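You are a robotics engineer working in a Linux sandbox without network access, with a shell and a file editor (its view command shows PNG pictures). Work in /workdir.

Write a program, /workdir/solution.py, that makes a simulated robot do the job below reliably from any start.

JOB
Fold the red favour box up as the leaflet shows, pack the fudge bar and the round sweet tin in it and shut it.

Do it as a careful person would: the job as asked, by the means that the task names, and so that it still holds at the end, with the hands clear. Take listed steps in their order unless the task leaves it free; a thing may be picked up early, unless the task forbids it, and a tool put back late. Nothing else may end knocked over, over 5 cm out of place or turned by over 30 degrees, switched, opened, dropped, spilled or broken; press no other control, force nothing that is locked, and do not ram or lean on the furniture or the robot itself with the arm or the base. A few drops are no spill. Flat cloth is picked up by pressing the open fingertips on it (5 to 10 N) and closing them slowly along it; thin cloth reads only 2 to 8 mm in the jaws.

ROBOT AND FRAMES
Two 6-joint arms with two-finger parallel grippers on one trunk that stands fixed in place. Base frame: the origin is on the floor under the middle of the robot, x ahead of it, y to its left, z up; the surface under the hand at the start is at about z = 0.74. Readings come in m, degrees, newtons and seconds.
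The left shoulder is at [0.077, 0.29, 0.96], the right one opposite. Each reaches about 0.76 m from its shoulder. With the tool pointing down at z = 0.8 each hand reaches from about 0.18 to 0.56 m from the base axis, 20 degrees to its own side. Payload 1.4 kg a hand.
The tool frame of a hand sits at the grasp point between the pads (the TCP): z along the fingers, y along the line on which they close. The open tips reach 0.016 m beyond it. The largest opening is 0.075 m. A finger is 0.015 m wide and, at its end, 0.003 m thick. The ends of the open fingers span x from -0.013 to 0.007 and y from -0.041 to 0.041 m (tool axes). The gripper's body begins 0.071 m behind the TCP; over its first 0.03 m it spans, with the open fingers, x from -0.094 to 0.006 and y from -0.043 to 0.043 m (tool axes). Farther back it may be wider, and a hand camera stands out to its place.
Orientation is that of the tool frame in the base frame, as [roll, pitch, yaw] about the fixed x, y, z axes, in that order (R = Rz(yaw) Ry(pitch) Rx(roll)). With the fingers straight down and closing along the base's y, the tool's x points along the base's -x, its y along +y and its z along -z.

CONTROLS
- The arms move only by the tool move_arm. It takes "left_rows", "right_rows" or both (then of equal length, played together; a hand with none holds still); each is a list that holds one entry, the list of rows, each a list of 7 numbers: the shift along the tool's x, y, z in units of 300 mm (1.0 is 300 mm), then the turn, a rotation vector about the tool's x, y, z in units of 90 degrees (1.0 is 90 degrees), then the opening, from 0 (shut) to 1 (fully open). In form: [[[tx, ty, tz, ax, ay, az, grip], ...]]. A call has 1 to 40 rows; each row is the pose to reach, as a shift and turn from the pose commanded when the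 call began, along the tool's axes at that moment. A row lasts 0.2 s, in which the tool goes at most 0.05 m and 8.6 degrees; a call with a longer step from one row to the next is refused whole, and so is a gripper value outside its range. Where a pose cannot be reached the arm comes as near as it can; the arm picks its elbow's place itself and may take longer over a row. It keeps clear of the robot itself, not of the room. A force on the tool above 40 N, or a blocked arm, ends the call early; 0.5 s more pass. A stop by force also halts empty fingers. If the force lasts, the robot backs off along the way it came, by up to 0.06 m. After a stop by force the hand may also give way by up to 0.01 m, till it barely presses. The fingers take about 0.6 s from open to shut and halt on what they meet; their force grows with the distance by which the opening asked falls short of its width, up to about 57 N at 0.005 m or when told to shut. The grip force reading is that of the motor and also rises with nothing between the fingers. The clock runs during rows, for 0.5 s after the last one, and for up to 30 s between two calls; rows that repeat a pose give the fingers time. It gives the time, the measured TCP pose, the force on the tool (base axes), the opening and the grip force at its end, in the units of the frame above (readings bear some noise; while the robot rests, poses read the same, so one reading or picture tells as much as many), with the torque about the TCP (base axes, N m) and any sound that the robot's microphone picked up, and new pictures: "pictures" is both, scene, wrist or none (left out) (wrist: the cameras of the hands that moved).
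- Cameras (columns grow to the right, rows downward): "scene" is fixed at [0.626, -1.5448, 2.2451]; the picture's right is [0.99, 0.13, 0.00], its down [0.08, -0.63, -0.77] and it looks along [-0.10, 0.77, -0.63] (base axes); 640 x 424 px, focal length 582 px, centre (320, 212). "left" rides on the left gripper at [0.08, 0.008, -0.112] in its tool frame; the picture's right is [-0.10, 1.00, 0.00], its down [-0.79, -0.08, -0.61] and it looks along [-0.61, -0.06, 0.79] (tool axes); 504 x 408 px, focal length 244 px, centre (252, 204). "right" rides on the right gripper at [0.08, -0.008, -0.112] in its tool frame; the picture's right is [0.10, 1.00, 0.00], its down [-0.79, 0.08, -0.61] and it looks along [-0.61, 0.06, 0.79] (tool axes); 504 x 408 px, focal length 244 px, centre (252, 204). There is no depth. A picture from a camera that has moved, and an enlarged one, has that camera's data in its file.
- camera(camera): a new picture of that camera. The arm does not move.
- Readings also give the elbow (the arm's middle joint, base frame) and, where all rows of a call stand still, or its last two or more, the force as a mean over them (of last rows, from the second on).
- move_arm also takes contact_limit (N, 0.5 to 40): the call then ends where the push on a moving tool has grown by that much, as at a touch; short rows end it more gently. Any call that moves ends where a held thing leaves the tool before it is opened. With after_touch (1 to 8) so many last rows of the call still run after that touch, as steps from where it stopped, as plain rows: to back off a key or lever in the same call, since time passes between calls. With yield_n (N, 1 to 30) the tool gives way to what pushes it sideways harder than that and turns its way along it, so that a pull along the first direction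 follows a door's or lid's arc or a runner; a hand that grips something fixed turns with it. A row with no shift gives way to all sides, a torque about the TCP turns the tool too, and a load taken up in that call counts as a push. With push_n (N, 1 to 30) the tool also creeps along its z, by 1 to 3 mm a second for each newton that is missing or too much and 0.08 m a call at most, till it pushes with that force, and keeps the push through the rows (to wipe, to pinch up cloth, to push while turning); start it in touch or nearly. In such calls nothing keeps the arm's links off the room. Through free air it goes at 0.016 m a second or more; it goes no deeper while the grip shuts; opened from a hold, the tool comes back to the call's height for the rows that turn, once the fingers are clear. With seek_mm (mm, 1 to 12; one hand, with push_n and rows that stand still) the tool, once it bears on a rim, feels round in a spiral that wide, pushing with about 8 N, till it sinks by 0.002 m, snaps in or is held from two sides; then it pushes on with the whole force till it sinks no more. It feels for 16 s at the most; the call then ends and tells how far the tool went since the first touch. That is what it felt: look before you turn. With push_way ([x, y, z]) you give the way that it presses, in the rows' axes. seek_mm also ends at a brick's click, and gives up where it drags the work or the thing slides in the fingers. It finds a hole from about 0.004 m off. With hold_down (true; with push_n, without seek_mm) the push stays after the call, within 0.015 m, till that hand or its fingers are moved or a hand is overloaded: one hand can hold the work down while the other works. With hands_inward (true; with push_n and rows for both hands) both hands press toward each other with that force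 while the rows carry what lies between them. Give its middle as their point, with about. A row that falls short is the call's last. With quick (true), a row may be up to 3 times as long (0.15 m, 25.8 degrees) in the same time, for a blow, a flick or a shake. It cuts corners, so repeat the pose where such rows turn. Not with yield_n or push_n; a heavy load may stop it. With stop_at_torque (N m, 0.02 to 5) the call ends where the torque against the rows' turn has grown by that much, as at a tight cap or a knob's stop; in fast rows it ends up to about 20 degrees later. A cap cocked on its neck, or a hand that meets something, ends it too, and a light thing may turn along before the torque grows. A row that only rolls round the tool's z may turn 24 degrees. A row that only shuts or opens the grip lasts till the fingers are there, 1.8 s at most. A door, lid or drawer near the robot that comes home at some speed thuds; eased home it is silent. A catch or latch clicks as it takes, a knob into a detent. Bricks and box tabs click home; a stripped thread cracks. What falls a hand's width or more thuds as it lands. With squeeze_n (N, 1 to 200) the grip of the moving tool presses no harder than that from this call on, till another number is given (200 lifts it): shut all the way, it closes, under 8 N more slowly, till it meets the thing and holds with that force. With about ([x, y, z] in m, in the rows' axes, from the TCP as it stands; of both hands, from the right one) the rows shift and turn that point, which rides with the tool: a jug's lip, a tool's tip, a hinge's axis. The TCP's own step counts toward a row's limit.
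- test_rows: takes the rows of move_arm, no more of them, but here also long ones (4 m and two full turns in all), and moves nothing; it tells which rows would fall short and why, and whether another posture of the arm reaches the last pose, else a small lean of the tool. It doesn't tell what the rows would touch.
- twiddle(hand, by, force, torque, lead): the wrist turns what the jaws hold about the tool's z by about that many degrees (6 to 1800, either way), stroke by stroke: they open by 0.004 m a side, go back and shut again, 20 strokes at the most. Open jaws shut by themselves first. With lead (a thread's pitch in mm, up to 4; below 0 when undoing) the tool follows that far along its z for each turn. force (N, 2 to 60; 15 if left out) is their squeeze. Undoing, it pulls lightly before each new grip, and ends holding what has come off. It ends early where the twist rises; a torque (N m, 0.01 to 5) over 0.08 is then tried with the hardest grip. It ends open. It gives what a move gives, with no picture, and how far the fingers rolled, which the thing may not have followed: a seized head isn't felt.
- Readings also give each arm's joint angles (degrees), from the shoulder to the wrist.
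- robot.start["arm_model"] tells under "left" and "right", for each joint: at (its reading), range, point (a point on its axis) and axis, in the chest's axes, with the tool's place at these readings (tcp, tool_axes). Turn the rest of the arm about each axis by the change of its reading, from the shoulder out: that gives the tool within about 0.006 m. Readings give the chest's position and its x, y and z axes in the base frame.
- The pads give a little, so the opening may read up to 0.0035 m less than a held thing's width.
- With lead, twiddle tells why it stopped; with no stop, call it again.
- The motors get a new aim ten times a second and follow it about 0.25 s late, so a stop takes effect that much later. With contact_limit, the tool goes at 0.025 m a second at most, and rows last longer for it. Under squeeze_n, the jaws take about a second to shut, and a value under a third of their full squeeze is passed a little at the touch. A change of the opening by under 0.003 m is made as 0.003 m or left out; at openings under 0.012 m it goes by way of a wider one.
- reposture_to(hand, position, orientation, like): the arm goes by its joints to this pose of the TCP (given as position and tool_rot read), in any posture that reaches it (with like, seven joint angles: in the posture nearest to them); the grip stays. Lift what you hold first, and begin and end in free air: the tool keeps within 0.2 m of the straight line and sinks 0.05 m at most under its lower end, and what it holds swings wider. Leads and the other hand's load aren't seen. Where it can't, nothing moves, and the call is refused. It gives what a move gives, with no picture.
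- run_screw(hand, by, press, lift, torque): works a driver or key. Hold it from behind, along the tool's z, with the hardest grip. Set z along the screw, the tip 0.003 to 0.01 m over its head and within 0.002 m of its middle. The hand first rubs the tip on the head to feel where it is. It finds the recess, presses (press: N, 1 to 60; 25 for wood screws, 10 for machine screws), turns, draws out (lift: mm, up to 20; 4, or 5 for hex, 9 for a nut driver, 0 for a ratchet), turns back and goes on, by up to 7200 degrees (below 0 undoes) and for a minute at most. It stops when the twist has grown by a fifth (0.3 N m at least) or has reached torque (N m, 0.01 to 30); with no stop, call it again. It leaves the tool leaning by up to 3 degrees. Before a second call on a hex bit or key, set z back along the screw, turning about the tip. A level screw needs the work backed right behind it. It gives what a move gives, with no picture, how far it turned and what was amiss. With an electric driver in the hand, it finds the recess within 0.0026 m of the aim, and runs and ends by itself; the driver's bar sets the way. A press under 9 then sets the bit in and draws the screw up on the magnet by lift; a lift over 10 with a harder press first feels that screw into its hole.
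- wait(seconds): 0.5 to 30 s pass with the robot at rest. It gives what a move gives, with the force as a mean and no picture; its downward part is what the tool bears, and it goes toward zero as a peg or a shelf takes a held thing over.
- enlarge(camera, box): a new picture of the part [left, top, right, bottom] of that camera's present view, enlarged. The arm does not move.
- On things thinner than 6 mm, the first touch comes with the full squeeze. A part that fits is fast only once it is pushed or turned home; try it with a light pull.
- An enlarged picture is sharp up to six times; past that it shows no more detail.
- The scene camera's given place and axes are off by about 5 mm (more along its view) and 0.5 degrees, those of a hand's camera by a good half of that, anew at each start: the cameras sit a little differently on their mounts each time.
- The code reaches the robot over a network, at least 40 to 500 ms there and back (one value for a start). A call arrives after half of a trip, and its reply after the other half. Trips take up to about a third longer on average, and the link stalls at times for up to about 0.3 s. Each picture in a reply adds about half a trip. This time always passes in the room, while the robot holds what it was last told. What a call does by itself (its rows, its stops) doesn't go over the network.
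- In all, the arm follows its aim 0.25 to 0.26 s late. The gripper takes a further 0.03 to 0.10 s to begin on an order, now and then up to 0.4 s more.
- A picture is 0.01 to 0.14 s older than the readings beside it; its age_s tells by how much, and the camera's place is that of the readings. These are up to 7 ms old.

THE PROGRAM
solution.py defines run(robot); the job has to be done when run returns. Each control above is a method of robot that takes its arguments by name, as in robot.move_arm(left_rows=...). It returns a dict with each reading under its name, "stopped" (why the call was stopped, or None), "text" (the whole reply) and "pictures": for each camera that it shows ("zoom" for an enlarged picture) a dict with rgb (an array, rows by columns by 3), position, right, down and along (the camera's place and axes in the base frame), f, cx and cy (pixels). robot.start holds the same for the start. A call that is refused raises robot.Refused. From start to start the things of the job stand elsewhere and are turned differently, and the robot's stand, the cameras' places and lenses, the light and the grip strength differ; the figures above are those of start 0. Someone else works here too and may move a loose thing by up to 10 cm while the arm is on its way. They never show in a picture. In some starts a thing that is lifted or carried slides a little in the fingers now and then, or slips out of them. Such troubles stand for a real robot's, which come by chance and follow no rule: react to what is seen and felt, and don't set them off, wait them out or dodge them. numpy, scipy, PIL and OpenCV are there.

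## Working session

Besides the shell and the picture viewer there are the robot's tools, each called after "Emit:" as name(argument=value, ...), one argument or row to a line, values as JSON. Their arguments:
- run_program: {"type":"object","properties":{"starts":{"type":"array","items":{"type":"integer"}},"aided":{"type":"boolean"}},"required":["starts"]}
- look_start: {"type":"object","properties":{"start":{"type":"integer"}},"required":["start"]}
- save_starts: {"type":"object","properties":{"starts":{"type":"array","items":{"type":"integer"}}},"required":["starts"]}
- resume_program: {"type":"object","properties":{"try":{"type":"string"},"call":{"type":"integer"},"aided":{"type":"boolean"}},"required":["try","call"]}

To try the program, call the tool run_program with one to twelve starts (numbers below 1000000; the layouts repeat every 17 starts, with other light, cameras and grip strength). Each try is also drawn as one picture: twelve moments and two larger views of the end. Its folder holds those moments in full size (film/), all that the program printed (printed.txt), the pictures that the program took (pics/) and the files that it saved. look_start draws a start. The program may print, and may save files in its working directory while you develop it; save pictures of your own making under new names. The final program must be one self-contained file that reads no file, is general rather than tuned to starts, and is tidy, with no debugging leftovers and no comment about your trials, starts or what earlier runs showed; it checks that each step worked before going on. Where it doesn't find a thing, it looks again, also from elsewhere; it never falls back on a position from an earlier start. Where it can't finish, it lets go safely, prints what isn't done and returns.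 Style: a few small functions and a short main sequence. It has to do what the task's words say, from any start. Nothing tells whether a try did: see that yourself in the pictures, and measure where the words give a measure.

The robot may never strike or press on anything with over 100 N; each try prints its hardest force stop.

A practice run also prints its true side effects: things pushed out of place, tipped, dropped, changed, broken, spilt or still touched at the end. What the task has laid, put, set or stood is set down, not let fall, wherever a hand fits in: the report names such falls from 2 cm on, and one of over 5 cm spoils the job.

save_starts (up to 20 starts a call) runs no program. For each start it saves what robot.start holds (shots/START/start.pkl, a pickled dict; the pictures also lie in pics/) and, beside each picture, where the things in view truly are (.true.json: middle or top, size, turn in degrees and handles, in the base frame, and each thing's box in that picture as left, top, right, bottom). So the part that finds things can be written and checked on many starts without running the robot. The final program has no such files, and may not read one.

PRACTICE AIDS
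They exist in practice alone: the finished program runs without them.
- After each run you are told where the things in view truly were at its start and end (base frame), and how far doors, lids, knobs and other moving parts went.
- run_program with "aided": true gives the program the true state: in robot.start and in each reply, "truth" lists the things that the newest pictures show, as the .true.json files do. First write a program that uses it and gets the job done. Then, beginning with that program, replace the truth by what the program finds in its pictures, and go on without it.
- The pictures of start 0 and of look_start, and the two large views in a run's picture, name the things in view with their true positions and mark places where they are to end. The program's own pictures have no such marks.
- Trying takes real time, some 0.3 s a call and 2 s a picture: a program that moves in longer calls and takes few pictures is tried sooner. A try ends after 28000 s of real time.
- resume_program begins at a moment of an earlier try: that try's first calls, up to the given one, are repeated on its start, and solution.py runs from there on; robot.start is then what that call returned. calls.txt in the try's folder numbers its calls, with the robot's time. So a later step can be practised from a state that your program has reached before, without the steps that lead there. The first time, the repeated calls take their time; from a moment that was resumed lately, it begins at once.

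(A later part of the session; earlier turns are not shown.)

View /workdir/pics/z.png

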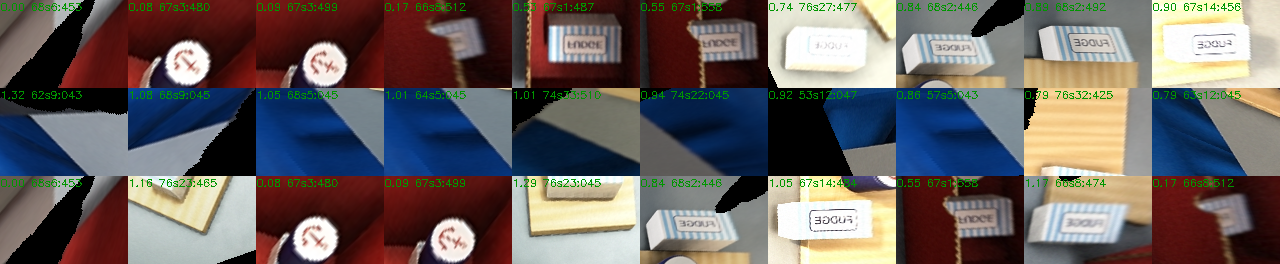

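```bash
cd /workdir/dev; cat > /tmp/e.py <<'E'
from ed import *
sub('d',"""        colours = rectify(view, eye, log_colours(view, 0.8), grid)
""","""        bare = PLAN[(self.to_edge > 0.02) & (self.gap_to("board", PLAN) > 0.03)][None, ::3]
        colours, table = (rectify(view, eye, log_colours(view, 0.8), points) for points in (grid, bare))
        if np.isnan(table).all():
            raise Failed("the table is not to be seen")
        colours -= np.nanmedian(table[table[..., 2] >= np.nanmedian(table[..., 2])], 0)
""")
sub('d',"""        shade, *looks = {"board": (green - blue,), "fudge bar": (blue, printed - 2 * (blue < white - 0.5)),
                         "sweet tin": (blue, printed, red < white - 1)}[name]
        score, top = best_outline(name, bright_rims(shade), grid, sides, *looks)
""","""        coloured = 2 * (np.minimum(red, blue) < np.maximum(white - 0.6, -0.3)) + 6 * (red - blue - 0.1).clip(0, 0.2)
        looks = (np.nan_to_num(printed - coloured, nan=-0.3),) if name == "fudge bar" else (printed, red < white - 1)
        score, top = best_outline(name, bright_rims(blue), grid, sides, *looks)
""")
sub('d','''on_board = name != "board" and self.gap_to''','''on_board = self.gap_to''')
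sub('d','''{"board": 0.3, "fudge bar": 0.92, "sweet tin": 2}''','''{"fudge bar": 0.7, "sweet tin": 2}''')
sub('ge.py',"    if n not in T: return\n","    if n not in T or T[n][1,3]>.06 and T[n][0,3]<.47: return\n")
sub('ge.py',"def one(i):","def one(i):\n    try: return one_(i)\n    except Failed as e: print(O[i][0],e)\ndef one_(i):")
E
./py /tmp/e.py; time timeout 400 ./py ge.py fudge 4
```

```text
fudge bar 93
  true 0.66 0.69 0.71 0.74 0.87 0.87 0.90 0.92 0.94 0.94 med 1.17
  false 1.06 0.69 0.69 0.67 0.66 0.65 0.65 0.64 0.64 0.64 med 0.54
  dist 15.26 10.27 8.21 7.71 7.37 7.36 6.84 6.83 6.67 6.66 med 3.91
  yaw 4.00 3.00 3.00 3.00 3.00 3.00 3.00 3.00 3.00 3.00 med 1.00
real	0m50.893s
user	1m37.189s
sys	0m1.961s
```

View /workdir/pics/z.png

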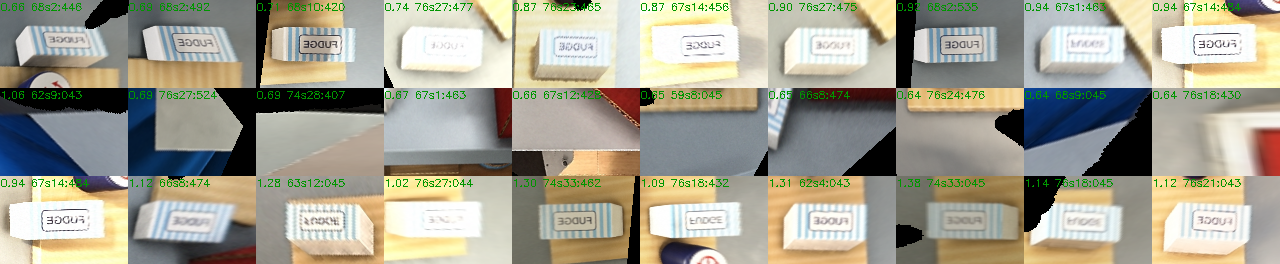

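```bash
cd /workdir/dev; cat > /tmp/e.py <<'E'
from ed import *
sub('d',"""        colours[(self.to_edge[cell_of(grid)] < -0.02) | (rectify(view, eye, card, grid) > 0)] = np.nan
""","""        beyond = camera + (grid - camera) * (camera[2] - TABLE) / (camera - centre)[2]
        colours[(self.to_edge[cell_of(beyond)] < 0.005) | (rectify(view, eye, card, grid) > 0)] = np.nan
""")
sub('d',"""2 * (np.minimum(red, blue) < np.maximum(white - 0.6, -0.3)) + 6 * (red - blue - 0.1).clip(0, 0.2)
        looks = (np.nan_to_num(printed - coloured, nan=-0.3),)""","""2 * green.clip(-1, 0.2) - 2 * (red < white - 0.9) - 6 * (red - blue - 0.12).clip(0, 0.25)
        looks = (np.nan_to_num(printed + paper),)""")
sub('d',"coloured = ","paper = ")
E
./py /tmp/e.py; time timeout 400 ./py ge.py fudge 2; cp ../pics/z.png ../pics/z1.png;  timeout 400 ./py ge.py sweet 1; ./py -c "
from ld import *
grid([np.array(Image.open('/workdir/pics/'+n)) for n in ('z1.png','z.png')],1)"
```

```text
fudge bar 152
  true 0.69 0.84 0.84 0.88 0.95 0.96 0.98 1.05 1.07 1.09 med 1.53
  false 0.93 0.87 0.86 0.81 0.80 0.78 0.78 0.74 0.74 0.74 med 0.49
  dist 19.51 17.26 15.26 10.27 9.30 8.21 7.73 7.73 7.71 7.69 med 3.97
  yaw 5.00 3.00 3.00 3.00 3.00 3.00 3.00 3.00 3.00 3.00 med 1.00
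sweet tin 309
  true 1.95 2.00 2.08 2.13 2.14 2.15 2.17 2.20 2.20 2.21 med 2.58
  false 1.63 1.35 1.34 1.30 1.21 1.18 1.15 1.12 1.12 1.11 med 0.85
  dist 7.65 7.65 7.65 7.65 7.50 6.71 6.36 6.36 6.18 6.18 med 3.00
  yaw 0.00 0.00 0.00 0.00 0.00 0.00 0.00 0.00 0.00 0.00 med 0.00
real	1m26.738s
user	2m44.727s
sys	0m2.104s
```

View /workdir/pics/z.png

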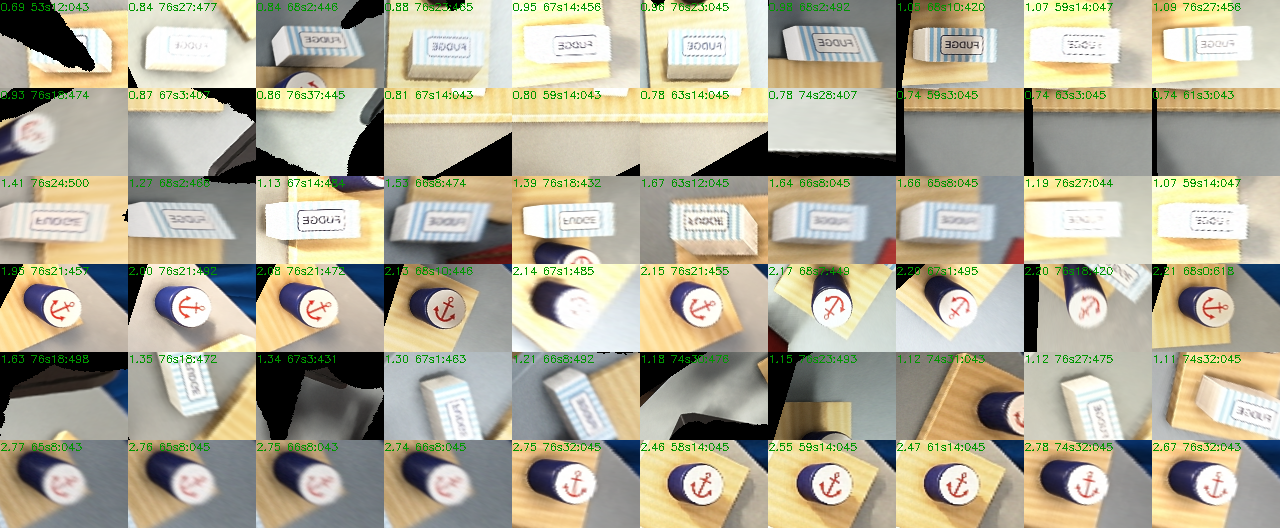

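```bash
cd /workdir/dev; cat > /tmp/e.py <<'E'
from ed import *
sub('d',"np.nan_to_num(printed + paper)","np.nan_to_num(1.5 * printed**2 + paper)")
sub('d','''{"fudge bar": 0.7, "sweet tin": 2}''','''{"fudge bar": 0.75, "sweet tin": 1.75}''')
E
./py /tmp/e.py; timeout 400 ./py ge.py fudge 2; awk '/MARK toD/,0' ../runs/076_start24/log.txt | cut -c1-130 | grep -v p_lightly | head -70
```

```text
fudge bar 152
  true 0.66 0.75 0.82 0.92 0.92 0.93 1.03 1.09 1.09 1.09 med 1.55
  false 0.81 0.76 0.75 0.74 0.71 0.71 0.69 0.69 0.65 0.65 med 0.41
  dist 19.51 17.26 15.26 10.27 8.21 7.73 7.73 7.71 7.69 7.37 med 3.98
  yaw 5.00 3.00 3.00 3.00 3.00 3.00 3.00 3.00 3.00 3.00 med 1.00
MARK toD 442 t=780 [391 127 -49 z2 t1] fw:89 bw:89 tf:50 rlw:84 llw:84
. 443 let_go r 85 -68 78 e 0 1 -1 F 0 1 -1 w40.2/0 [391 127 -49] 
+ 447 look pack 0.83  d 2 0 0
+ 449 sight sweet 2.31 d 2 2 0
+ 451 sight sweet 2.22 d 2 0 0
. 452 pick_up r 223 42 39 e -1 -3 1 F -1 0 2 w75.1/0  
. 454 pick_up r 222 43 13 e -2 -1 0 F 0 0 0 w75.1/0  
. 459 pick_up r 224 46 51 e 0 2 -1 F 2 1 -2 w52.1/15  
+ 464 look confirm 0.81  d 2 1 0
. 465 set_down r -34 -2 20 e 2 -4 -2 F 0 0 1 w52.1/15  
. 467 set_down r -35 0 6 e 1 -2 -1 F 1 -4 6 w52.1/15  
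. 468 set_down r -36 7 94 e 0 5 3 F 0 0 -1 w65.9/0  
+ 470 inbox sweet True -35 -1 23 -35
MARK p1 470 t=832 [391 127 -49] fw:89 bw:89 tf:50 rlw:84 llw:84
+ 474 look pack 0.82  d 2 1 0
+ 476 sight fudge 1.33 d 2 0 1 -2
+ 478 sight fudge 1.24 d -2 -1 1 2
. 479 pick_up r 327 26 36 e 0 -2 -1 F 0 0 1 w75.1/0  
. 481 pick_up r 324 26 11 e -3 -1 -2 F 0 0 1 w75.1/0  
. 486 pick_up r 327 28 51 e 0 0 -1 F 0 -1 -2 w44.3/6  
!NOTE 487 heard: thud
!NOTE 487 stopped in row 14 (right hand): the held thing left the tool
Trying again: the fudge bar is not in the hand.
. 488 ear_hands l -211 63 239 e -1 0 0 F 0 1 0 w75.1/0  
. 490 ear_hands r 194 -45 172 e 0 1 2 F 0 0 0 w15.1/0  
+ 494 look attempt 0.81  d 2 1 0 tf:49/50 rlw:81/84 llw:84/84
+ 498 look pack 0.82  d 2 1 0
+ 500 sight fudge 1.14 d 5 7 2 -1
+ 502 sight fudge 1.13 d 17 13 -7 3
. 503 pick_up r 258 -24 29 e 2 -2 0 F -1 -2 1 w75.1/0  
. 505 pick_up r 258 -17 9 e 1 5 5 F 0 -3 8 w74.8/0  
. 511 pick_up r 256 -22 44 e -1 0 0 F 0 0 -3 w44.0/5  
+ 515 look confirm 0.80  d 2 0 0
. 516 set_down r 38 -1 20 e 2 -3 -1 F 0 -2 2 w44.0/5 [390 127 -49] 
. 518 set_down r 35 6 10 e -1 4 3 F -1 -1 5 w44.0/5  
. 519 set_down r 36 6 95 e 0 4 3 F 0 0 -1 w57.8/0  
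+ 521 inbox fudge True 35 -17 22 -91
MARK p2 521 t=918 [390 127 -49] fw:89 bw:89 tf:50 rlw:84 llw:84
+ 525 look confirm 0.85  d 2 1 0
. 526 lower_lid r 0 15 210 e 0 1 2 F 1 -4 -1 w0.0/40 [391 128 -49] l:25 rwt:92 
+ 529 look lower_lid 0.82  d 2 1 0 l:27/25
+ 533 look confirm 0.72  d 2 1 0
. 534 shut_lid r 22 -21 177 e 2 2 1 F 1 -5 0 w49.7/0  l:36 tf:58 rlw:87 llw:87 
+ 538 look confirm 0.74*  d 2 1 0 l:39/37 tf:55/58
. 539 brace l 8 82 3 e -2 0 0 F 1 3 -2 w0.0/40  
. 541 bear_down l 8 82 -1 e -1 0 0 F -2 0 16 w0.0/41 [391 127 -49] 
. 542 bear_down l 8 82 -2 e -2 0 0 F -4 0 20 w0.0/40  
. 543 shut_lid r 24 -26 140 e 3 -5 -2 F 0 -4 5 w42.4/2 [391 128 -49] l:45 tf:97 
. 545 shut_lid r 22 -49 71 e 1 8 5 F -2 0 18 w61.0/0  l:83 rlw:89 llw:89 
. 546 shut_lid r 23 -53 105 e 3 3 -1 F 0 1 -1 w61.0/0  
. 547 shut_lid l 12 104 20 e 2 2 1 F -1 -1 -1 w0.0/40  
! 552 look shut_lid 0.86  d 2 1 0 l:81/82 tf:104/96
! <run_path>.Failed: the lid is not folded far enough
. 552  l -210 64 239 e -1 0 0 F 0 -1 -1 w74.8/0  
. 552  r 156 -249 239 e 1 -1 0 F 1 1 2 w75.1/0  
```

```bash
cd /workdir/dev; cat src/g_folding.py | awk '/^def raise_flap/,0'; head -30 src/g_folding.py
```

```text
def raise_flap(arm):
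    rig = arm.rig
    hold(arm.other, 75)
    steps = [Step(tips_at(apply(rig.box, mm(x * arm.side, 0, z))), panels=rig.panels(flap(arm, *angles)))
             for x, z, angles in ((268, 14, (0, 0, 0)), (192, 14, (30, 4, 3)), (188, 40, (34, 8, 7)))]
    steps += [pushing(rig, f"{arm.hand} inner wall", (x * arm.side, 0), flap(arm, *angles), push, off)
              for x, angles, push, off in ((200, (42, 6, 5), 1, 0), (203, (60, 7, 6), 1.5, 0), (205, (78, 8, 7), 2, 0),
                                           (205, (96, 10, 8), 2.5, 0), (205, (70, 3, 2), 0, 0), (205, (42, 0, 0), 0, 8))]
    steps = approach(arm, *steps)
    slip_under(arm, steps[:2], 13 if rig.locked else 9)
    rig.expect(flap(arm, 42, 2, 1))
    arm.move(*steps[2:], pace=0.012)
    rig.look()
    require(rig, f"{arm.hand} outer wall", 28)


def prop_walls(rig):
    """Stand the front and the back wall upright, and keep them so with the fingers' slanted edges on their left ears."""
    def bar(angle, push=0, above=0, raised=11):
        """One edge on the back ear, with its wall at this angle, and the other this far up over the front ear."""
        place = apply(inv(rig.box) @ rig.panels({"back wall": angle})["left back ear"], mm(-132, 127.5, 0))
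        radial = unit((place - mm(0, 66.5, 0)) * (0, 1, 1))
        force = (push > 0) * np.cross(X, radial) * resistance(rig, "back wall", angle) / 0.068 - push * radial
        hand = pose(place + above * Z, -raised * X) @ hand_at((0, 0, 0), (sin(50), 0, -cos(50)), X, mm(-30, -40.5, -11))
        return Step(rig.box @ hand, JAWS, rig.box[:3, :3] @ force, mm(-30, -37.5, -11))

    arm = rig.left
    hold(rig.right, 91)
    approach(arm, bar(rig.angle("back wall"), above=0.02))
    arm.trim()
    start = rig.angle("back wall")
    arm.move(bar(start, 0, 0.003), bar(start, 10), bar(start / 2 + 46, 12), bar(93, 14), bar(92, 15, raised=0),
             bar(92, raised=0)._replace(force=-30 * Z, point=mm(-30, 0, -11)), pace=0.005)
    let_go(rig.right)
    rig.expect({"front wall": 89, "back wall": 90, "right outer wall": rig.angle("right outer wall")})
    rig.look()
    for crease, least in (("front wall", 83), ("back wall", 83), ("right outer wall", 25)):
        require(rig, crease, least)


def roll_flap(arm):
    """The leading finger rolls the inner wall over the ears while the other backs the outer wall; then the jaws nip both."""
    rig, inner, out = arm.rig, f"{arm.hand} inner wall", arm.side * arm.rig.box[:3, 0]
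    now, steps = [rig.angle(crease) for crease in flap(arm, 0, 0, 0)], []
    for x, off, angles, jaws, inward, down, tolerance in (
            (216, 12, now, 0, 0, 0, 70), (214, 0, (58, 10, 8), 0.02, 2, 0, 60), (213, 0, (78, 20, 12), 0.06, 2, 1, 45),
            (212, 0, (91, 50, 12), JAWS, 2, 2, 30), (211, 0, (91, 76, 13), JAWS, 2, 3, 20),
            (212, 0, (91, 95, 25), JAWS, 1, 3, 0), (214, 0, (90, 95, 48), 0.058, 0, 3, 0)):
        panels = rig.panels(flap(arm, *np.maximum(angles, now)))
        place = apply(panels[inner], mm(x * arm.side, 0, -1.4 - off))
        steps.append(one_finger(place, out, jaws, -inward * out - down * Z, panels, tolerance))
    for x, z, angle, jaws, down in ((82, 27, 62, 0.035, 3), (84, 10, 72, 0.026, 3), (84, 10, 72, 0.026, 0), (100, 12, 90, 0.01, 0)):
        place = apply(rig.box, mm(x * arm.side, 0, z))
        steps.append(one_finger(place, out, jaws, -down * Z, rig.panels(flap(arm, 90, 90, angle))))
    *steps, (nip, *_) = approach(arm, *steps)
    rig.expect(flap(arm, 48, 45, 55))
    arm.move(*steps, pace=0.012)
    arm.move(Step(nip), Step(nip))
    if arm.width > 0.0105:
        arm.move(Step(nip, 0.026), *steps[-2:], Step(nip), Step(nip))
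    arm.clench(0.0105)
    stroke_down(arm)
    arm.move(Step(arm.tool))
    arm.move(Step(arm.tool, 0.02), *(Step(pose(up * Z) @ nip, 0.045) for up in (0.01, 0.08)), squeeze_n=200)


def stroke_down(arm):
    """Bear down on the nipped double wall and ease the grip till it slips, which draws the tabs into their slots."""
    rig, grip = arm.rig, arm.tool
    for squeeze in (30, 22, 22, 16):
        if rig.clicks < 2 and norm(arm.felt) < 33:
            with suppress(Failed):
                arm.move(*[Step(pose((arm.tool - grip)[2, 3] * Z) @ grip, 0, rig.box[:3, :3] @ (10 * arm.side, 0, -30))] * 3, squeeze_n=squeeze)


def flatten_top(arm):
    """Press the top of the double wall flat with the fingers' slanted edges."""
    box = arm.rig.box
    slants, edge = ATTITUDES[:, :3, :3] @ SLANT @ box[:3, :3], mm(-18, 0, 1)
    attitudes = ATTITUDES[(arm.side * slants[:, 0] > 0.5) & (abs(slants[:, 2] - 0.15) < 0.15)]
    tops = pose(apply(box, mm(101 * arm.side, 0, 70))) @ attitudes @ pose(-edge)
    above, top = approach(arm, Step(pose(0.02 * Z) @ tops), Step(tops, 0, -10 * Z, edge, touching=True, holding=True))
    arm.trim()
    arm.bear_down(top, 26)
    arm.move(Step(arm.tool), above)


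def fold_side(arm):
    """Raise the outer wall on this hand's side, roll the inner wall over the ears and seat its tabs."""
    rig, outer = arm.rig, f"{arm.hand} outer wall"
    if not rig.clicks:
        carry(arm.other, SIDE_ZONE)
        if rig.angle(outer) < 28:
            fold_ears(arm)
            raise_flap(arm)
        if rig.locked or rig.angle(outer) > 80:
            hold(arm.other, 90)
        else:
            prop_walls(rig)
        roll_flap(arm)
    rig.lock([*flap(arm, 90, 90, 90), "front wall", "back wall"])
    flatten_top(arm)
    if not rig.clicks:
        rig.expect(flap(arm, 90, 90, 90) | flap(arm, 48, 45, 55) | (SPRUNG_BACK if arm is rig.right else {}))
        raise Failed(f"the tabs of the {arm.hand} inner wall have not clicked home")
    rig.clicks = 0


def fold_wing(arm):
    rig, wing = arm.rig, f"{arm.hand} lid wing"
    carry(arm.other, WING_ZONE if arm is rig.left else TUCK_ZONE)
    hold(arm.other)
    if rig.angle(wing) < 30:
        twist(arm, wing, (130 * arm.side, 205), 98)
    for _ in range(2):
        if rig.angle(wing) < 82:
            sweep(arm, wing, (141 * arm.side, 195), 178, 8)
    require(rig, wing, 70)


def fold_tuck(rig):
    carry(rig.left, TUCK_ZONE)
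    hold(rig.left)
    twist(rig.right, "tuck flap", (72, 297), 108)
    require(rig, "tuck flap", 40)


def closing_force(rig, place, torque, radial):
    """The force at this place that turns the lid with this torque and also pushes toward its hinge."""
    arm = (apply(inv(rig.box), place) - mm(0, 66.5, 65)) * (0, 1, 1)
    return rig.box[:3, :3] @ (np.cross(X, arm) * torque / (arm @ arm) - radial * unit(arm)) * (radial > 0)


def lower_lid(arm):
    """Bend the lid forward, so that it rests low enough for the jaws to span its tuck flap."""
    rig, at, tuck = arm.rig, (0, 277), arm.rig.angle("tuck flap")
    steps = [pushing(rig, "tuck flap", at, off=15)]
    for lid, give, radial in ((0, 3, 3), (12, 8, 4), (25, 6, 3), (35, 4, 2), (45, 4, 2), (54, 4, 2)):
        step = pushing(rig, "tuck flap", at, {"lid": max(lid, rig.angle("lid")), "tuck flap": tuck + give})
        steps.append(step._replace(force=closing_force(rig, apply(step.pose[0], TIP * Z), 0.35, radial)))
    steps += [pushing(rig, "tuck flap", at, {"lid": lid}, off=off) for lid, off in ((40, 0), (25, 3), (20, 15))]
    steps = approach(arm, *steps)
    rig.expect({"lid": 28})
    arm.move(*steps, pace=0.012)
    rig.look()
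    require(rig, "lid", 15)


def brace(arm):
    """Stand the shut fingers on the table behind the box, with their flank against the top of the back wall."""
    rig, back, fingers = arm.rig, arm.rig.box[:3, 1], BALL_SIDE != 0
    poses = tips_at(-CARD / 2 * Z)
    balls = apply(poses, BALL_CENTRE[fingers]) - np.outer(BALL_RADIUS[fingers], Y)
    flanks = balls[np.arange(len(poses)), (balls[..., 1] + (balls[..., 2] > 0.066)).argmin(1)]
    poses[:, :2, 3] += mm(10, 66) - flanks[:, :2]
    poses = rig.box @ poses[(flanks[:, 2] > 0.04) & (apply(poses, TIP * Z)[:, 1] > 0.076)]
    stand, = arm.plan(Step(poses, 0, -10 * Z, panels=rig.panels(moved=pose(-0.01 * back)), touching=True))
    *near, stand = approach(arm, *(stand._replace(pose=pose(out * back + up * Z) @ stand.pose, force=0 * Z)
                                   for out, up in ((0.02, 0.02), (0.008, 0.006), (0, 0.005), (0, 0))))
    arm.move(*near)
    arm.trim()
    arm.bear_down(stand, 20)
    return near[0]


def shut_lid(rig):
    """One finger curls the tuck flap in while the other holds the lid's edge; they lead it into the box and press it home."""
    arm, tuck = rig.right, rig.angle("tuck flap")

    def cage(lid, tuck, radial, jaws, slope, off=0):
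        panels = rig.panels({"lid": lid, "tuck flap": tuck})
        place = apply(panels["tuck flap"], mm(20, 292.7, -1.4 - off))
        toward = rig.box[:3, :3] @ (0, cos(slope), sin(slope))
        return one_finger(place, toward, jaws, closing_force(rig, place, 0.2, radial), panels)

    def press(lid, tuck, down, jaws, slope, off=0):
        panels = rig.panels({"lid": lid, "tuck flap": tuck})
        toward = rig.box[:3, :3] @ (0, -cos(slope), -sin(slope))
        return one_finger(apply(panels["lid"], mm(20, 224, -1.4 - off)), toward, jaws, -down * Z, panels)

    if rig.angle("lid") < 20:
        lower_lid(arm)
    lid = rig.angle("lid")
    steps = [cage(*row) for row in ((lid, tuck, 0, 0.05, 35, 15), (lid, tuck, 1, 0.05, 35), (38, tuck + 8, 2, 0.05, 25),
                                    (41, 85, 6, 0.05, 25), (43, 105, 7, 0.042, 25), (45, 126, 8, 0.03, 25),
                                    (58, 126, 8, 0.032, 31), (73, 118, 8, 0.038, 37))]
    steps += [press(*row) for row in ((75, 101, 3, 0.045, 22), (78, 98, 3, 0.055, 5), (90, 90, 5, 0.06, 0),
                                      (90, 90, 14, 0.06, 0), (90, 90, 0, 0.06, 0), (90, 90, 0, 0.06, 0, 40))]
    steps = approach(arm, *steps)
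    arm.move(*steps[:3], pace=0.008)
    rig.expect({"lid": 38, "tuck flap": tuck + 8})
    clear = brace(rig.left)
    arm.move(*steps[3:5], pace=0.008)
    arm.trim()
    rig.expect({"lid": 90, "tuck flap": 90})
    arm.move(*steps[5:12], pace=0.008)
    arm.move(*steps[12:])
    rig.left.move(Step(rig.left.tool), clear)
    for hand in rig.arms:
        stand_by(hand)
    rig.look()
    require(rig, "lid", 84)

# ---------------------------------------------------------------- the leaflet's steps

SLANT = unit(np.array([-32.0, 0, -33]))
SPRUNG_BACK = {"front wall": 77, "back wall": 63}

# Where the arms can do each step: the box's least and greatest x, y and yaw, then places (mm) that the hands need.
PINCH_ZONE = (0.345, 0.04, -88), (0.395, 0.26, -25), (-145, -70, 60), (-60, -130, 100), (70, -155, 110)
BACK_ZONE = (0.35, -0.06, -93), (0.365, 0.18, -87), (-200, -125, 115)
SIDE_ZONE = (0.345, -0.06, -93), (0.365, 0.2, -87), (290, 0, 25), (-290, 0, 25), (420, 0, 130), (-420, 0, 130)
WING_ZONE = (0.365, 0.04, -79), (0.385, 0.15, -73), (-330, 60, 190)
TUCK_ZONE = (0.39, 0.18, -91), (0.405, 0.205, -87)
ASIDE_ZONE = (0.33, 0.2, -91), (0.35, 0.22, -80)
SHUT_ZONE = (0.365, 0, -49), (0.415, 0.13, -42), (0, 200, 120), (20, -220, 40)


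def ratchet_front(arm):
    """One finger pins the floor by the front crease; the other drags the wall's rim up as the hand rolls."""
    def pinch(width, jaws, down=0, above=0, roll=-2.5):
        pad = np.array([0.004, width / 2, TIP])
        hand = pose(mm(-60, -7, 1.4 + above), roll * X) @ hand_at((0, 0, 0), (-sin(15), 0, -cos(15)), X, pad)
        return Step(arm.rig.hinge("front wall") @ hand, jaws, -down * Z, pad - 0.0075 * Y * (roll < 0))

    approach(arm, pinch(JAWS, JAWS, above=50))
    arm.move(pinch(JAWS, JAWS, above=6), pace=0.012)
    arm.trim()
    down = arm.bear_down(pinch(JAWS, JAWS), 18)
    arm.grip_lightly(pinch(0.068, 0.049, down), 7)
    arm.move(*[pinch(0.068, 0.049, down + 6)] * 3, squeeze_n=16)
    arm.move(*(pinch(arm.width, 0.049, down + 6, roll=roll) for roll in (-1, 1, 6, 25, 47)))
    arm.move(pinch(JAWS, JAWS, down - 10, roll=47), pinch(JAWS, JAWS, down - 18, roll=47), pinch(JAWS, JAWS, above=50), squeeze_n=200)
```

```bash
cd /workdir/dev; cat > /tmp/e.py <<'E'
from ed import *
sub('d','''"fudge bar": 0.75''','''"fudge bar": 0.85''')
fn('e','''
def locate(rig, name):
    """Find a thing with the right hand's camera: close to where it was, or else round the board from other sides."""
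    board = rig.room.things["board"] @ pose(SIZES[name] * Z)
    last = rig.room.things.get(name, board)
    for near, side, height, reach in ((last, 0, 0.13, 0.1), (last, 0, 0.22, 0.2), (last, 50, 0.11, 0.12),
                                      (board, 70, 0.2, 0.25), (board, -70, 0.2, 0.3)):
        with suppress(Failed):
            watch(rig.right, viewpoint(rig.right, near[:3, 3], side, height), near[:3, 3] + 0.04 * Z)
            return rig.sight(name, near[:3, 3], reach)
    raise Failed(f"the {name} is not to be seen")
''')
sub('h','''# ---------------------------------------------------------------- packing
''','''# ---------------------------------------------------------------- packing

LID_FLAPS = np.concatenate([np.linspace(mm(x, -65, 10), mm(*end, 10)) for x in (-98, 98) for end in ((0, -65), (x, 65))])

''')
sub('h',"[0, 3]), 0.002, CARD / 2))","[0, 3]), 0.004, CARD / 2))")
fn('h','''
def pick_up(arm, name):
    """Hover over a thing on the table, look at it closely and take it."""
    rig = arm.rig
    above, grip = plan_grip(arm, name)
    planned = rig.room.things[name]
    arm.travel(above)
    rig.sight(name, planned[:3, 3], 0.06)
    moved = inv(planned) @ rig.room.things[name]
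    if norm(moved[:3, 3]) > 0.02 or abs(moved[0, 1]) > sin(10):
        raise Failed(f"the {name} has moved")
    take(arm, name, planned @ pose(moved[:3, 3], ((turn_of(moved)[2] + 90) % 180 - 90) * Z) @ inv(planned) @ grip.pose)


def take(arm, name, grip):
    """Go down round a thing, grip it lightly and lift it."""
    for height in (0.025, 0):
        arm.move(Step(pose(height * Z) @ grip, JAWS))
        arm.trim()
    arm.grip_lightly(Step(grip), SQUEEZE[name])
    arm.load, arm.grasp = name, inv(pose(arm.rig.room.things[name][:3, 3], bearing(-grip[0, 1], grip[1, 1]) * Z)) @ grip
    arm.grasp[1, 3] = 0
    arm.move(Step(pose(0.04 * Z) @ grip))
''')
fn('h','''
def set_down(arm, places):
    """Set the load down at one of these poses and lift the hand off it. Held by one end it may hang, so it is drawn out flat."""
    overhang = -3 * apply(arm.grasp, TIP * Z) * X
    *arc, down, off = approach(arm, *(Step(places @ pose(share * overhang + height * Z) @ arm.grasp, holding=True)
                                      for share, height in ((1, 0.085), (0.4, 0.06), (0, 0.015), (0, 0), (0, 0.085))))
    arm.move(*arc)
    arm.trim()
    arm.move(Step(down.pose, 0, -2 * Z), pace=0.004)
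    arm.rig.room.things[arm.load] = down.pose @ inv(arm.grasp)
    arm.load, jaws = None, arm.width + 0.014
    arm.move(*(step._replace(jaws=jaws) for step in (down, down, off)), squeeze_n=200)
''')
sub('h','''    for _ in range(4):
        if not arm.load:
            if norm((rig.room.things[name] - rig.box)[:2, 3]) < 0.17 and seen_in_box(arm, name):
                return rig.unpacked.remove(name)
            locate(rig, name)
            pick_up(arm, name)
        set_down''','''    for _ in range(4):
        if not arm.load and norm((rig.room.things[name] - rig.box)[:2, 3]) < 0.17 and seen_in_box(arm, name):
            take_from_wall(arm, name)
            if not arm.load:
                return rig.unpacked.remove(name)
        if not arm.load:
            locate(rig, name)
            pick_up(arm, name)
        set_down''')
sub('h','''def bring_to_hand(''','''def take_from_wall(arm, name):
    """Take a thing in the box up again if it lies where the lid's flaps go and the hand can get at it."""
    if arm.rig.room.gap_to(name, apply(arm.rig.box, LID_FLAPS)).min() < 0.008:
        with suppress(Failed):
            above, grip = plan_grip(arm, name)
            arm.travel(above)
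            take(arm, name, grip.pose)


def bring_to_hand(''')
E
./py /tmp/e.py; grep -h inbox ../runs/07*/log.txt | cut -d' ' -f4- | tr '\n' ';'; echo;  awk '/MARK sr/,0' ../runs/076_start26/log.txt | cut -c1-135 | head -48
```

```text
fudge True -34 -5 22 -89;sweet True 38 -6 23 -119;sweet True -31 -4 23 -93;fudge True 38 -1 22 -92;sweet True -38 -2 23 -114;fudge True 35 2 22 -90;fudge True -36 1 22 -92;sweet True 38 -4 23 0;fudge True -33 -3 22 -91;sweet True 37 -5 23 -123;fudge True -34 -2 22 -90;sweet True 35 -4 23 -142;fudge True -34 1 22 -91;sweet True 34 0 23 -99;fudge True -28 -1 22 -91;sweet True 36 -1 23 -32;fudge True -35 4 22 -91;sweet True 37 -4 23 -121;fudge True -36 2 22 -89;sweet True 39 -5 23 -149;sweet True -35 -1 23 -35;fudge True 35 -17 22 -91;fudge True -34 5 22 -90;sweet True 37 -1 23 -95;sweet True -30 -5 23 -89;sweet True -34 -6 23 -92;fudge True 37 -1 22 -90;sweet True -28 -1 23 -142;fudge True 19 -4 42 -168;fudge True -33 -2 22 -91;sweet True 36 -8 23 -143;
MARK sr 259 t=562 [370 177 -88] fw:89 bw:91 lfe:83 lbe:83
+ 263 look take_hold 0.89  d -1 1 0
+ 267 look confirm 0.88  d -1 1 0
. 268 take_hold r 54 -67 32 e -1 0 0 F 3 -2 3 w2.2/54 [371 177 -88] lfe:80 
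. 269 end_front r 56 -66 30 e 1 0 -2 F 5 -2 11 w2.2/54 [371 178 -88] 
+ 273 look confirm 0.83  d -1 0 0
. 274 lip_under r 66 -68 43 e 3 0 -2 F -1 2 3 w2.2/54 [370 173 -88 z23 t12] 
. 275 lip_under l -193 -4 13 e -1 -4 -1 F -2 1 -2 w0.0/42 [370 173 -88 z24 t12] 
. 276 lip_under r 51 -67 37 e -4 1 2 F 3 -1 1 w2.2/54 [372 183 -88 z7 t1] low:21 lwt:8 liw:7 
. 277 aise_flap l -188 1 55 e -2 1 -3 F 2 -2 1 w0.0/41 [370 175 -88] lfe:86 lbe:85 low:41 lwt:1 liw:1 
! 280 look raise_flap 0.79  d 0 2 0 low:38/41 lwt:1/1 liw:7/1
. 281 end_front r 57 -69 31 e 3 -1 -4 F 5 -1 8 w2.2/54  
+ 285 look confirm 0.89  d -1 0 0
!NOTE 286 stopped in row 31 (left hand):  at 40 N 
. 286 roll_flap l -96 0 14 e 0 0 0 F -5 0 4 w25.9/29 [370 176 -87] bw:89 lfe:90 lbe:90 low:90 lwt:94 liw:69 
Trying again: the left hand was stopped on its way.
. 287 ear_hands l -98 -17 60 e -1 5 1 F -1 3 -1 w41.3/1 [367 178 -87 z2 t1] low:83 lwt:65 liw:54 
. 289 let_go r 83 -68 77 e 0 1 -2 F -2 1 0 w40.1/0 [367 178 -87] lfe:87 liw:44 
. 290 ear_hands r 109 -67 119 e 0 1 -1 F -2 2 0 w55.2/0  
! 294 look attempt 0.83  d -1 0 0 lfe:84/87 lbe:85/86 low:45/49 lwt:48/52 liw:52/44
! 298 look take_hold 0.82  d -1 0 0 liw:50/44
! 302 look confirm 0.81  d -1 1 0 liw:52/44
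. 303 take_hold r 57 -66 30 e 2 1 -2 F 1 -1 3 w2.2/54 [367 179 -87] lbe:86 low:49 lwt:52 
. 304 end_front r 59 -66 28 e 1 1 -2 F 5 -2 12 w2.2/54  
+ 308 look confirm 0.92  d -2 0 0
!NOTE 309 stopped in row 16 (left hand):  at 47 N 
. 309 roll_flap l -123 -1 34 e 0 0 0 F 0 -9 21 w38.2/53 [371 177 -87] low:59 lwt:38 liw:38 
Trying again: the left hand was stopped on its way.
. 310 ear_hands l -115 -18 76 e 2 4 -2 F -1 1 0 w52.8/0  low:49 lwt:42 
. 312 let_go r 79 -66 78 e -1 0 -2 F -2 1 -2 w40.3/0  
. 313 ear_hands r 98 -66 122 e -1 1 -2 F 0 0 -2 w55.2/0  
! 317 look attempt 0.84  d -1 1 -1 lfe:81/86 lbe:86/86 low:46/49 lwt:30/42 liw:53/38
! 321 look take_hold 0.83  d -1 0 -1 lwt:29/42 liw:54/38
! 325 look confirm 0.85  d -1 0 -1 liw:53/38
. 326 take_hold r 58 -67 30 e 3 0 -2 F 2 -1 3 w2.2/54 [371 177 -87 z1 t1] 
. 327 end_front r 58 -66 28 e 1 0 -2 F 1 0 16 w2.2/54  
! 331 look confirm 0.93  d -2 2 -1 lwt:28/42 liw:50/38
!NOTE 332 stopped in row 21 (left hand):  at 56 N 
. 332 roll_flap l -127 -3 24 e 0 0 0 F 1 -1 10 w43.0/50 [374 177 -88] low:54 liw:48 
Trying again: the left hand was stopped on its way.
. 333 ear_hands l -119 -23 68 e 1 1 -1 F -1 3 0 w58.1/0  low:50 liw:44 
. 335 let_go r 80 -69 77 e 0 0 -3 F -3 1 -1 w40.3/0  
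. 336 ear_hands r 100 -70 123 e 0 1 0 F -1 0 -1 w55.2/0  
! 340 look attempt 0.79  d 0 1 0 lfe:85/85 lbe:87/86 low:46/49 lwt:39/44 liw:52/44
! 344 look take_hold 0.84  d -1 0 0 liw:51/44
! 348 look confirm 0.85  d -1 1 0 liw:51/44
. 349 take_hold r 55 -68 28 e 0 0 -3 F 4 -3 2 w2.2/54 [374 178 -88] 
. 350 end_front r 57 -66 26 e 1 -1 -2 F 1 0 17 w2.2/54  
```

```bash
cd /workdir/dev; cat > /tmp/e.py <<'E'
from ed import *
sub('g','''    arm.move(*steps, pace=0.012)
    arm.move(Step(nip), Step(nip))
    if arm.width > 0.0105:
        arm.move(Step(nip, 0.026), *steps[-2:], Step(nip), Step(nip))
    arm.clench(0.0105)
''','''    for way in (steps, [Step(nip, 0.026), *steps[-2:]]):
        with suppress(Failed):
            arm.move(*way, pace=0.012)
            arm.move(Step(nip), Step(nip))
        if norm((arm.tool - nip)[:3, 3]) > 0.035:
            raise Failed(f"the {inner} does not roll over")
        if arm.width < 0.0105:
            break
    arm.clench(0.0105)
''')
sub('h','''    along = np.linalg.eigh(np.cov(grid[pale].T))[1][:, -1]
''','''    along = np.linalg.eigh(np.cov(grid[pale].T))[1][:, -1] if name == "fudge bar" else rig.box[:3, 0]
''')
sub('h',"np.outer((-0.5, 0, 0.5), (length - width) * X)","np.outer((-0.5, -0.25, 0, 0.25, 0.5), (length - width) * X)")
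E
./py /tmp/e.py; cat exp.py | head -30; sed -n 150,200p harness.py; python3 go.py real 0 sur-end set="RETRY=1;ONCE=('shut',)"
```

```text
def stages(rig):
    L,R=rig.arms
    S=dict(sur=(survey,rig),front=(fold_front_wall,rig),back=(fold_back_wall,rig),ears=(fold_all_ears,rig),sr=(fold_side,R),sl=(fold_side,L),wl=(fold_wing,L),wr=(fold_wing,R),tuck=(fold_tuck,rig),get=(bring_to_hand,R,'fudge bar'),toD=(carry,R,SHUT_ZONE),p1=(pack,R),p2=(pack,R),shut=(shut_lid,rig),end=(clear_hands,rig))
    K=list(S)
    for name in (K[K.index(TODO[0].split('-')[0]):K.index(TODO[0].split('-')[1])+1] if '-' in TODO[0] else TODO):
        step=S.get(name) or (globals()['st_'+name],rig)
        attempt(rig,*step) if RETRY and name not in ONCE else step[0](*step[1:])
        mark(rig,name)
RETRY=0;ONCE=()
def st_lock(rig):
    clear_hands(rig);s=rig.robot
    for h in FOOT: s.d.eq_active[s.m.equality(h).id]=1
    s.set_angles({'wall':90,'ear':90})
    for a in rig.arms: rig.known|=flap(a,90,90,90)|{"front wall": 90, "back wall": 90}
    rig.look()
def st_w88(rig):
    rig.robot.set_angles({'wing':86});rig.expect({'left lid wing':88,'right lid wing':88});rig.look()

def st_roll(rig):
    rig.look();roll_flap(rig.right);rig.lock([*flap(rig.right, 90, 90, 90), "front wall", "back wall"]);flatten_top(rig.right)
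def seen_in_box(arm,name):
    x=DEV['T'].get({'sweet tin':'round sweet tin'}.get(name,name))
    if LOCAL(arm.rig): return (abs(apply(inv(arm.rig.box),np.array(x['centre']))[:2])<(.07,.04)).all()
    r=_sib(arm,name);T=inv(arm.rig.box)@arm.rig.room.things[name];DEV.pop('views');print('+' if r else '!',DEV['n'],'inbox',name[:5],r,I(T[:3,3]*1000),I(turn_of(T)[2:]));return r
```

```bash
cd /workdir/dev; cat > /tmp/e.py <<'E'
from ed import *
sub('h','''    ends = pose(np.outer((-0.5, -0.25, 0, 0.25, 0.5), (length - width) * X) + 0.003 * Z)[:, None]
    choices = [grips[costs < costs.min() + 10], *((ends @ spin(Z, (-skew, skew))).reshape(-1, 1, 4, 4) @ grips for skew in (1, 20, 38, 43))]
''','''    choices = [grips[costs < costs.min() + 10]]
    for off_middle, skew in ((0.25, 1), (0.5, 1), (0.5, 20), (0.5, 38), (0.5, 43)):
        ends = pose(np.outer((-off_middle, 0, off_middle), (length - width) * X) + 0.003 * Z)[:, None]
        choices.append((ends @ spin(Z, (-skew, skew))).reshape(-1, 1, 4, 4) @ grips)
''')
E
./py /tmp/e.py; cat go.py; ls /workdir/runs | grep -v -E '^0' ; ls /workdir/local* /tmp/loc* 2>/dev/null | head -20; find /workdir -name 'sim_toD*'
```

```text
"""go.py real|local START[,START] stage,stage [from=mark[@rundir]] [set=code] [k=v sim options]"""
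import sys,os,glob,zlib,base64,pickle,re,time
os.environ['OPENBLAS_NUM_THREADS']='1'
sys.path.insert(0,'/workdir/dev')
mode,starts,todo=sys.argv[1],sys.argv[2].split(','),sys.argv[3].split(',');opt=dict(a.split('=',1) for a in sys.argv[4:]);start=int(starts[0])
frm=opt.pop('from',None);cols=int(opt.pop('cols',4));exp=opt.pop('exp','exp.py');show=opt.pop('v','.?!M');wd=opt.pop('wd',f'/tmp/loc{start}');res=''
if frm:
    M=[]
    for s in starts:
        if mode=='local': f=f'{wd}/mark_{frm}.pkl'
        elif frm.startswith('look'): f=glob.glob(f"/workdir/runs/{frm.split('@')[1]}*_start{s}/{frm.split('@')[0]}.pkl")[0]
        else: f=sorted(glob.glob(f"/workdir/runs/{frm.split('@')[1] if '@' in frm else ''}*_start{s}/mark_{frm.split('@')[0]}.pkl"))[-1]
        M.append(pickle.load(open(f,'rb')))
        if frm.startswith('look'): M[-1].pop('views');M[-1]['room']=pickle.load(open(sorted(glob.glob(f'/workdir/runs/*_start{s}/mark_*.pkl'),key=os.path.getmtime)[-1],'rb'))['room']
        if mode=='real': print('resume try',f.split('/')[-2],'call',M[-1]['dev']['n'])
    res=base64.b64encode(zlib.compress(pickle.dumps(M))).decode()
src=''.join(open(f).read() for f in sorted(glob.glob('/workdir/dev/src/*.py')))+open('/workdir/dev/harness.py').read()+open('/workdir/dev/'+exp).read()+f'\nSTART={start}\nTODO={todo!r}\nRESUME={res!r}\n'+opt.pop('set','')+'\n'
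if mode=='real': open('/workdir/solution.py','w').write(src);sys.exit()
import sim,util
os.makedirs(wd,exist_ok=True);os.chdir(wd)
for f in glob.glob('*.png')+glob.glob('look*'): os.remove(f)
open('prog.py','w').write(src);t0=time.time()
robot=pickle.load(open(f'sim_{frm}.pkl','rb')) if frm else sim.Sim(start,**{k:eval(v) for k,v in opt.items()})
G={};exec(compile(src,wd+'/prog.py','exec'),G);G['run'](robot)
print(''.join(l for l in open('log.txt') if (l[0] in show or l[0] not in '.+?!M') and not re.match(r'\. \d+ (end_front|let_go)',l)),f'real {time.time()-t0:.0f}s')
f=sorted(glob.glob('z*.png'),key=lambda s:int(re.findall(r'\d+',s)[0]))
if f: util.montage(f,cols,'/workdir/pics/z.png')
/tmp/loc0:
log.txt
look0050.pkl
look0054.pkl
look0058.pkl
look0062.pkl
look0066.pkl
look0070.pkl
look0074.pkl
look0078.pkl
look0082.pkl
look0086.pkl
look0090.pkl
look0094.pkl
look0098.pkl
look0102.pkl
look0106.pkl
look0110.pkl
mark_back.pkl
mark_cal.pkl
```

```bash
cd /workdir/dev; cat > fake.py <<'E'
"""dry run of planning code on a mark with an ideal robot: fake.py RUN_startN mark 'code'"""
from ld import *
st=pickle.load(open(f'/workdir/runs/{sys.argv[1]}/mark_{sys.argv[2]}.pkl','rb'))
rig=Rig.__new__(Rig);rig.__dict__.update(st['rig']);rig.readings=st['readings']
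rig.tracker=Tracker.__new__(Tracker);rig.tracker.__dict__.update(st['tracker']);rig.room=Room();rig.room.__dict__.update(st['room'])
L,R=rig.left,rig.right=rig.arms=Arm.__new__(Arm),Arm.__new__(Arm)
for a,d in zip(rig.arms,st['arms']): a.__dict__.update(d);a.rig=rig
def follow(a,rows,**o):
    a.aim=rows[-1][0];T=a.command=link_poses(a.hand,a.aim)[-1];r=rig.readings
    r[a.hand+'_position']=T[:3,3];r[a.hand+'_tool_rot']=Rotation.from_matrix(T[:3,:3]).as_euler('xyz',degrees=True);r[a.hand+'_gripper_width']=max(rows[-1][2],SIZES[a.load][1] if a.load else 0)
    B=inv(rig.box)@a.tool;print(' ',sys._getframe(2).f_code.co_name,a.hand[0],np.round(apply(B,TIP*Z)*1000),B[:3,2])
Arm.follow=follow;Rig.look=lambda *a:[];Rig.sight=lambda *a:None;Arm.trim=lambda a:None
exec(sys.argv[3])
E
time ./py fake.py 076_start24 p2 "take_from_wall(R,'fudge bar');print(R.load,R.makeshift);set_down(R,places_in_box(rig,'fudge bar'));take_from_wall(R,'fudge bar');take_from_wall(R,'sweet tin')"; time ./py fake.py 076_start19 tuck "rig.expect_box(on_table(.34,.21,-87));locate(rig,'fudge bar');pick_up(R,'fudge bar');print(R.grasp[:3,3]*1000);set_down(R,places_at_hand(R))";  python3 go.py real 0 sur-end set="RETRY=1;ONCE=()"
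```

```text
  take_from_wall r [ 35. -17.  66.] [ 0.   0.5 -0.9]
  take r [ 35. -17.  36.] [ 0.   0.5 -0.9]
  take r [ 35. -17.  11.] [ 0.   0.5 -0.9]
  grip_lightly r [ 35. -17.  11.] [ 0.   0.5 -0.9]
  grip_lightly r [ 35. -17.  11.] [ 0.   0.5 -0.9]
  take r [ 35. -17.  51.] [ 0.   0.5 -0.9]
fudge bar True
  approach r [36.  4. 94.] [ 0.   0.5 -0.9]
  set_down r [36.  4. 24.] [ 0.   0.5 -0.9]
  set_down r [36.  4.  9.] [ 0.   0.5 -0.9]
  set_down r [36.  4. 94.] [ 0.   0.5 -0.9]
  begin r [254. 156. 129.] [-0.7  0.7 -0.3]
  pick_up r [178. 255.  71.] [ 0.1  0.7 -0.7]
  take r [178. 255.  41.] [ 0.1  0.7 -0.7]
  take r [178. 255.  16.] [ 0.1  0.7 -0.7]
  grip_lightly r [178. 255.  16.] [ 0.1  0.7 -0.7]
  grip_lightly r [178. 255.  16.] [ 0.1  0.7 -0.7]
  take r [178. 255.  56.] [ 0.1  0.7 -0.7]
[-29.7   0.   -0. ]
  approach r [424. 290.  92.] [ 0.4  0.6 -0.7]
  set_down r [394. 244.  22.] [ 0.4  0.6 -0.7]
  set_down r [394. 244.   7.] [ 0.4  0.6 -0.7]
  set_down r [394. 244.  92.] [ 0.4  0.6 -0.7]
real	0m2.198s
user	0m1.785s
sys	0m0.210s

real	0m1.078s
user	0m0.998s
sys	0m0.071s
```

```bash
cd /workdir/dev; cat > /tmp/e.py <<'E'
from ed import *
sub('h','''            take(arm, name, grip.pose)
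''','''            take(arm, name, grip.pose)
            arm.makeshift = False
''')
E
./py /tmp/e.py; python3 go.py real 0 sur-end set="RETRY=1;ONCE=('shut',)"
```

```text
(no output)
```

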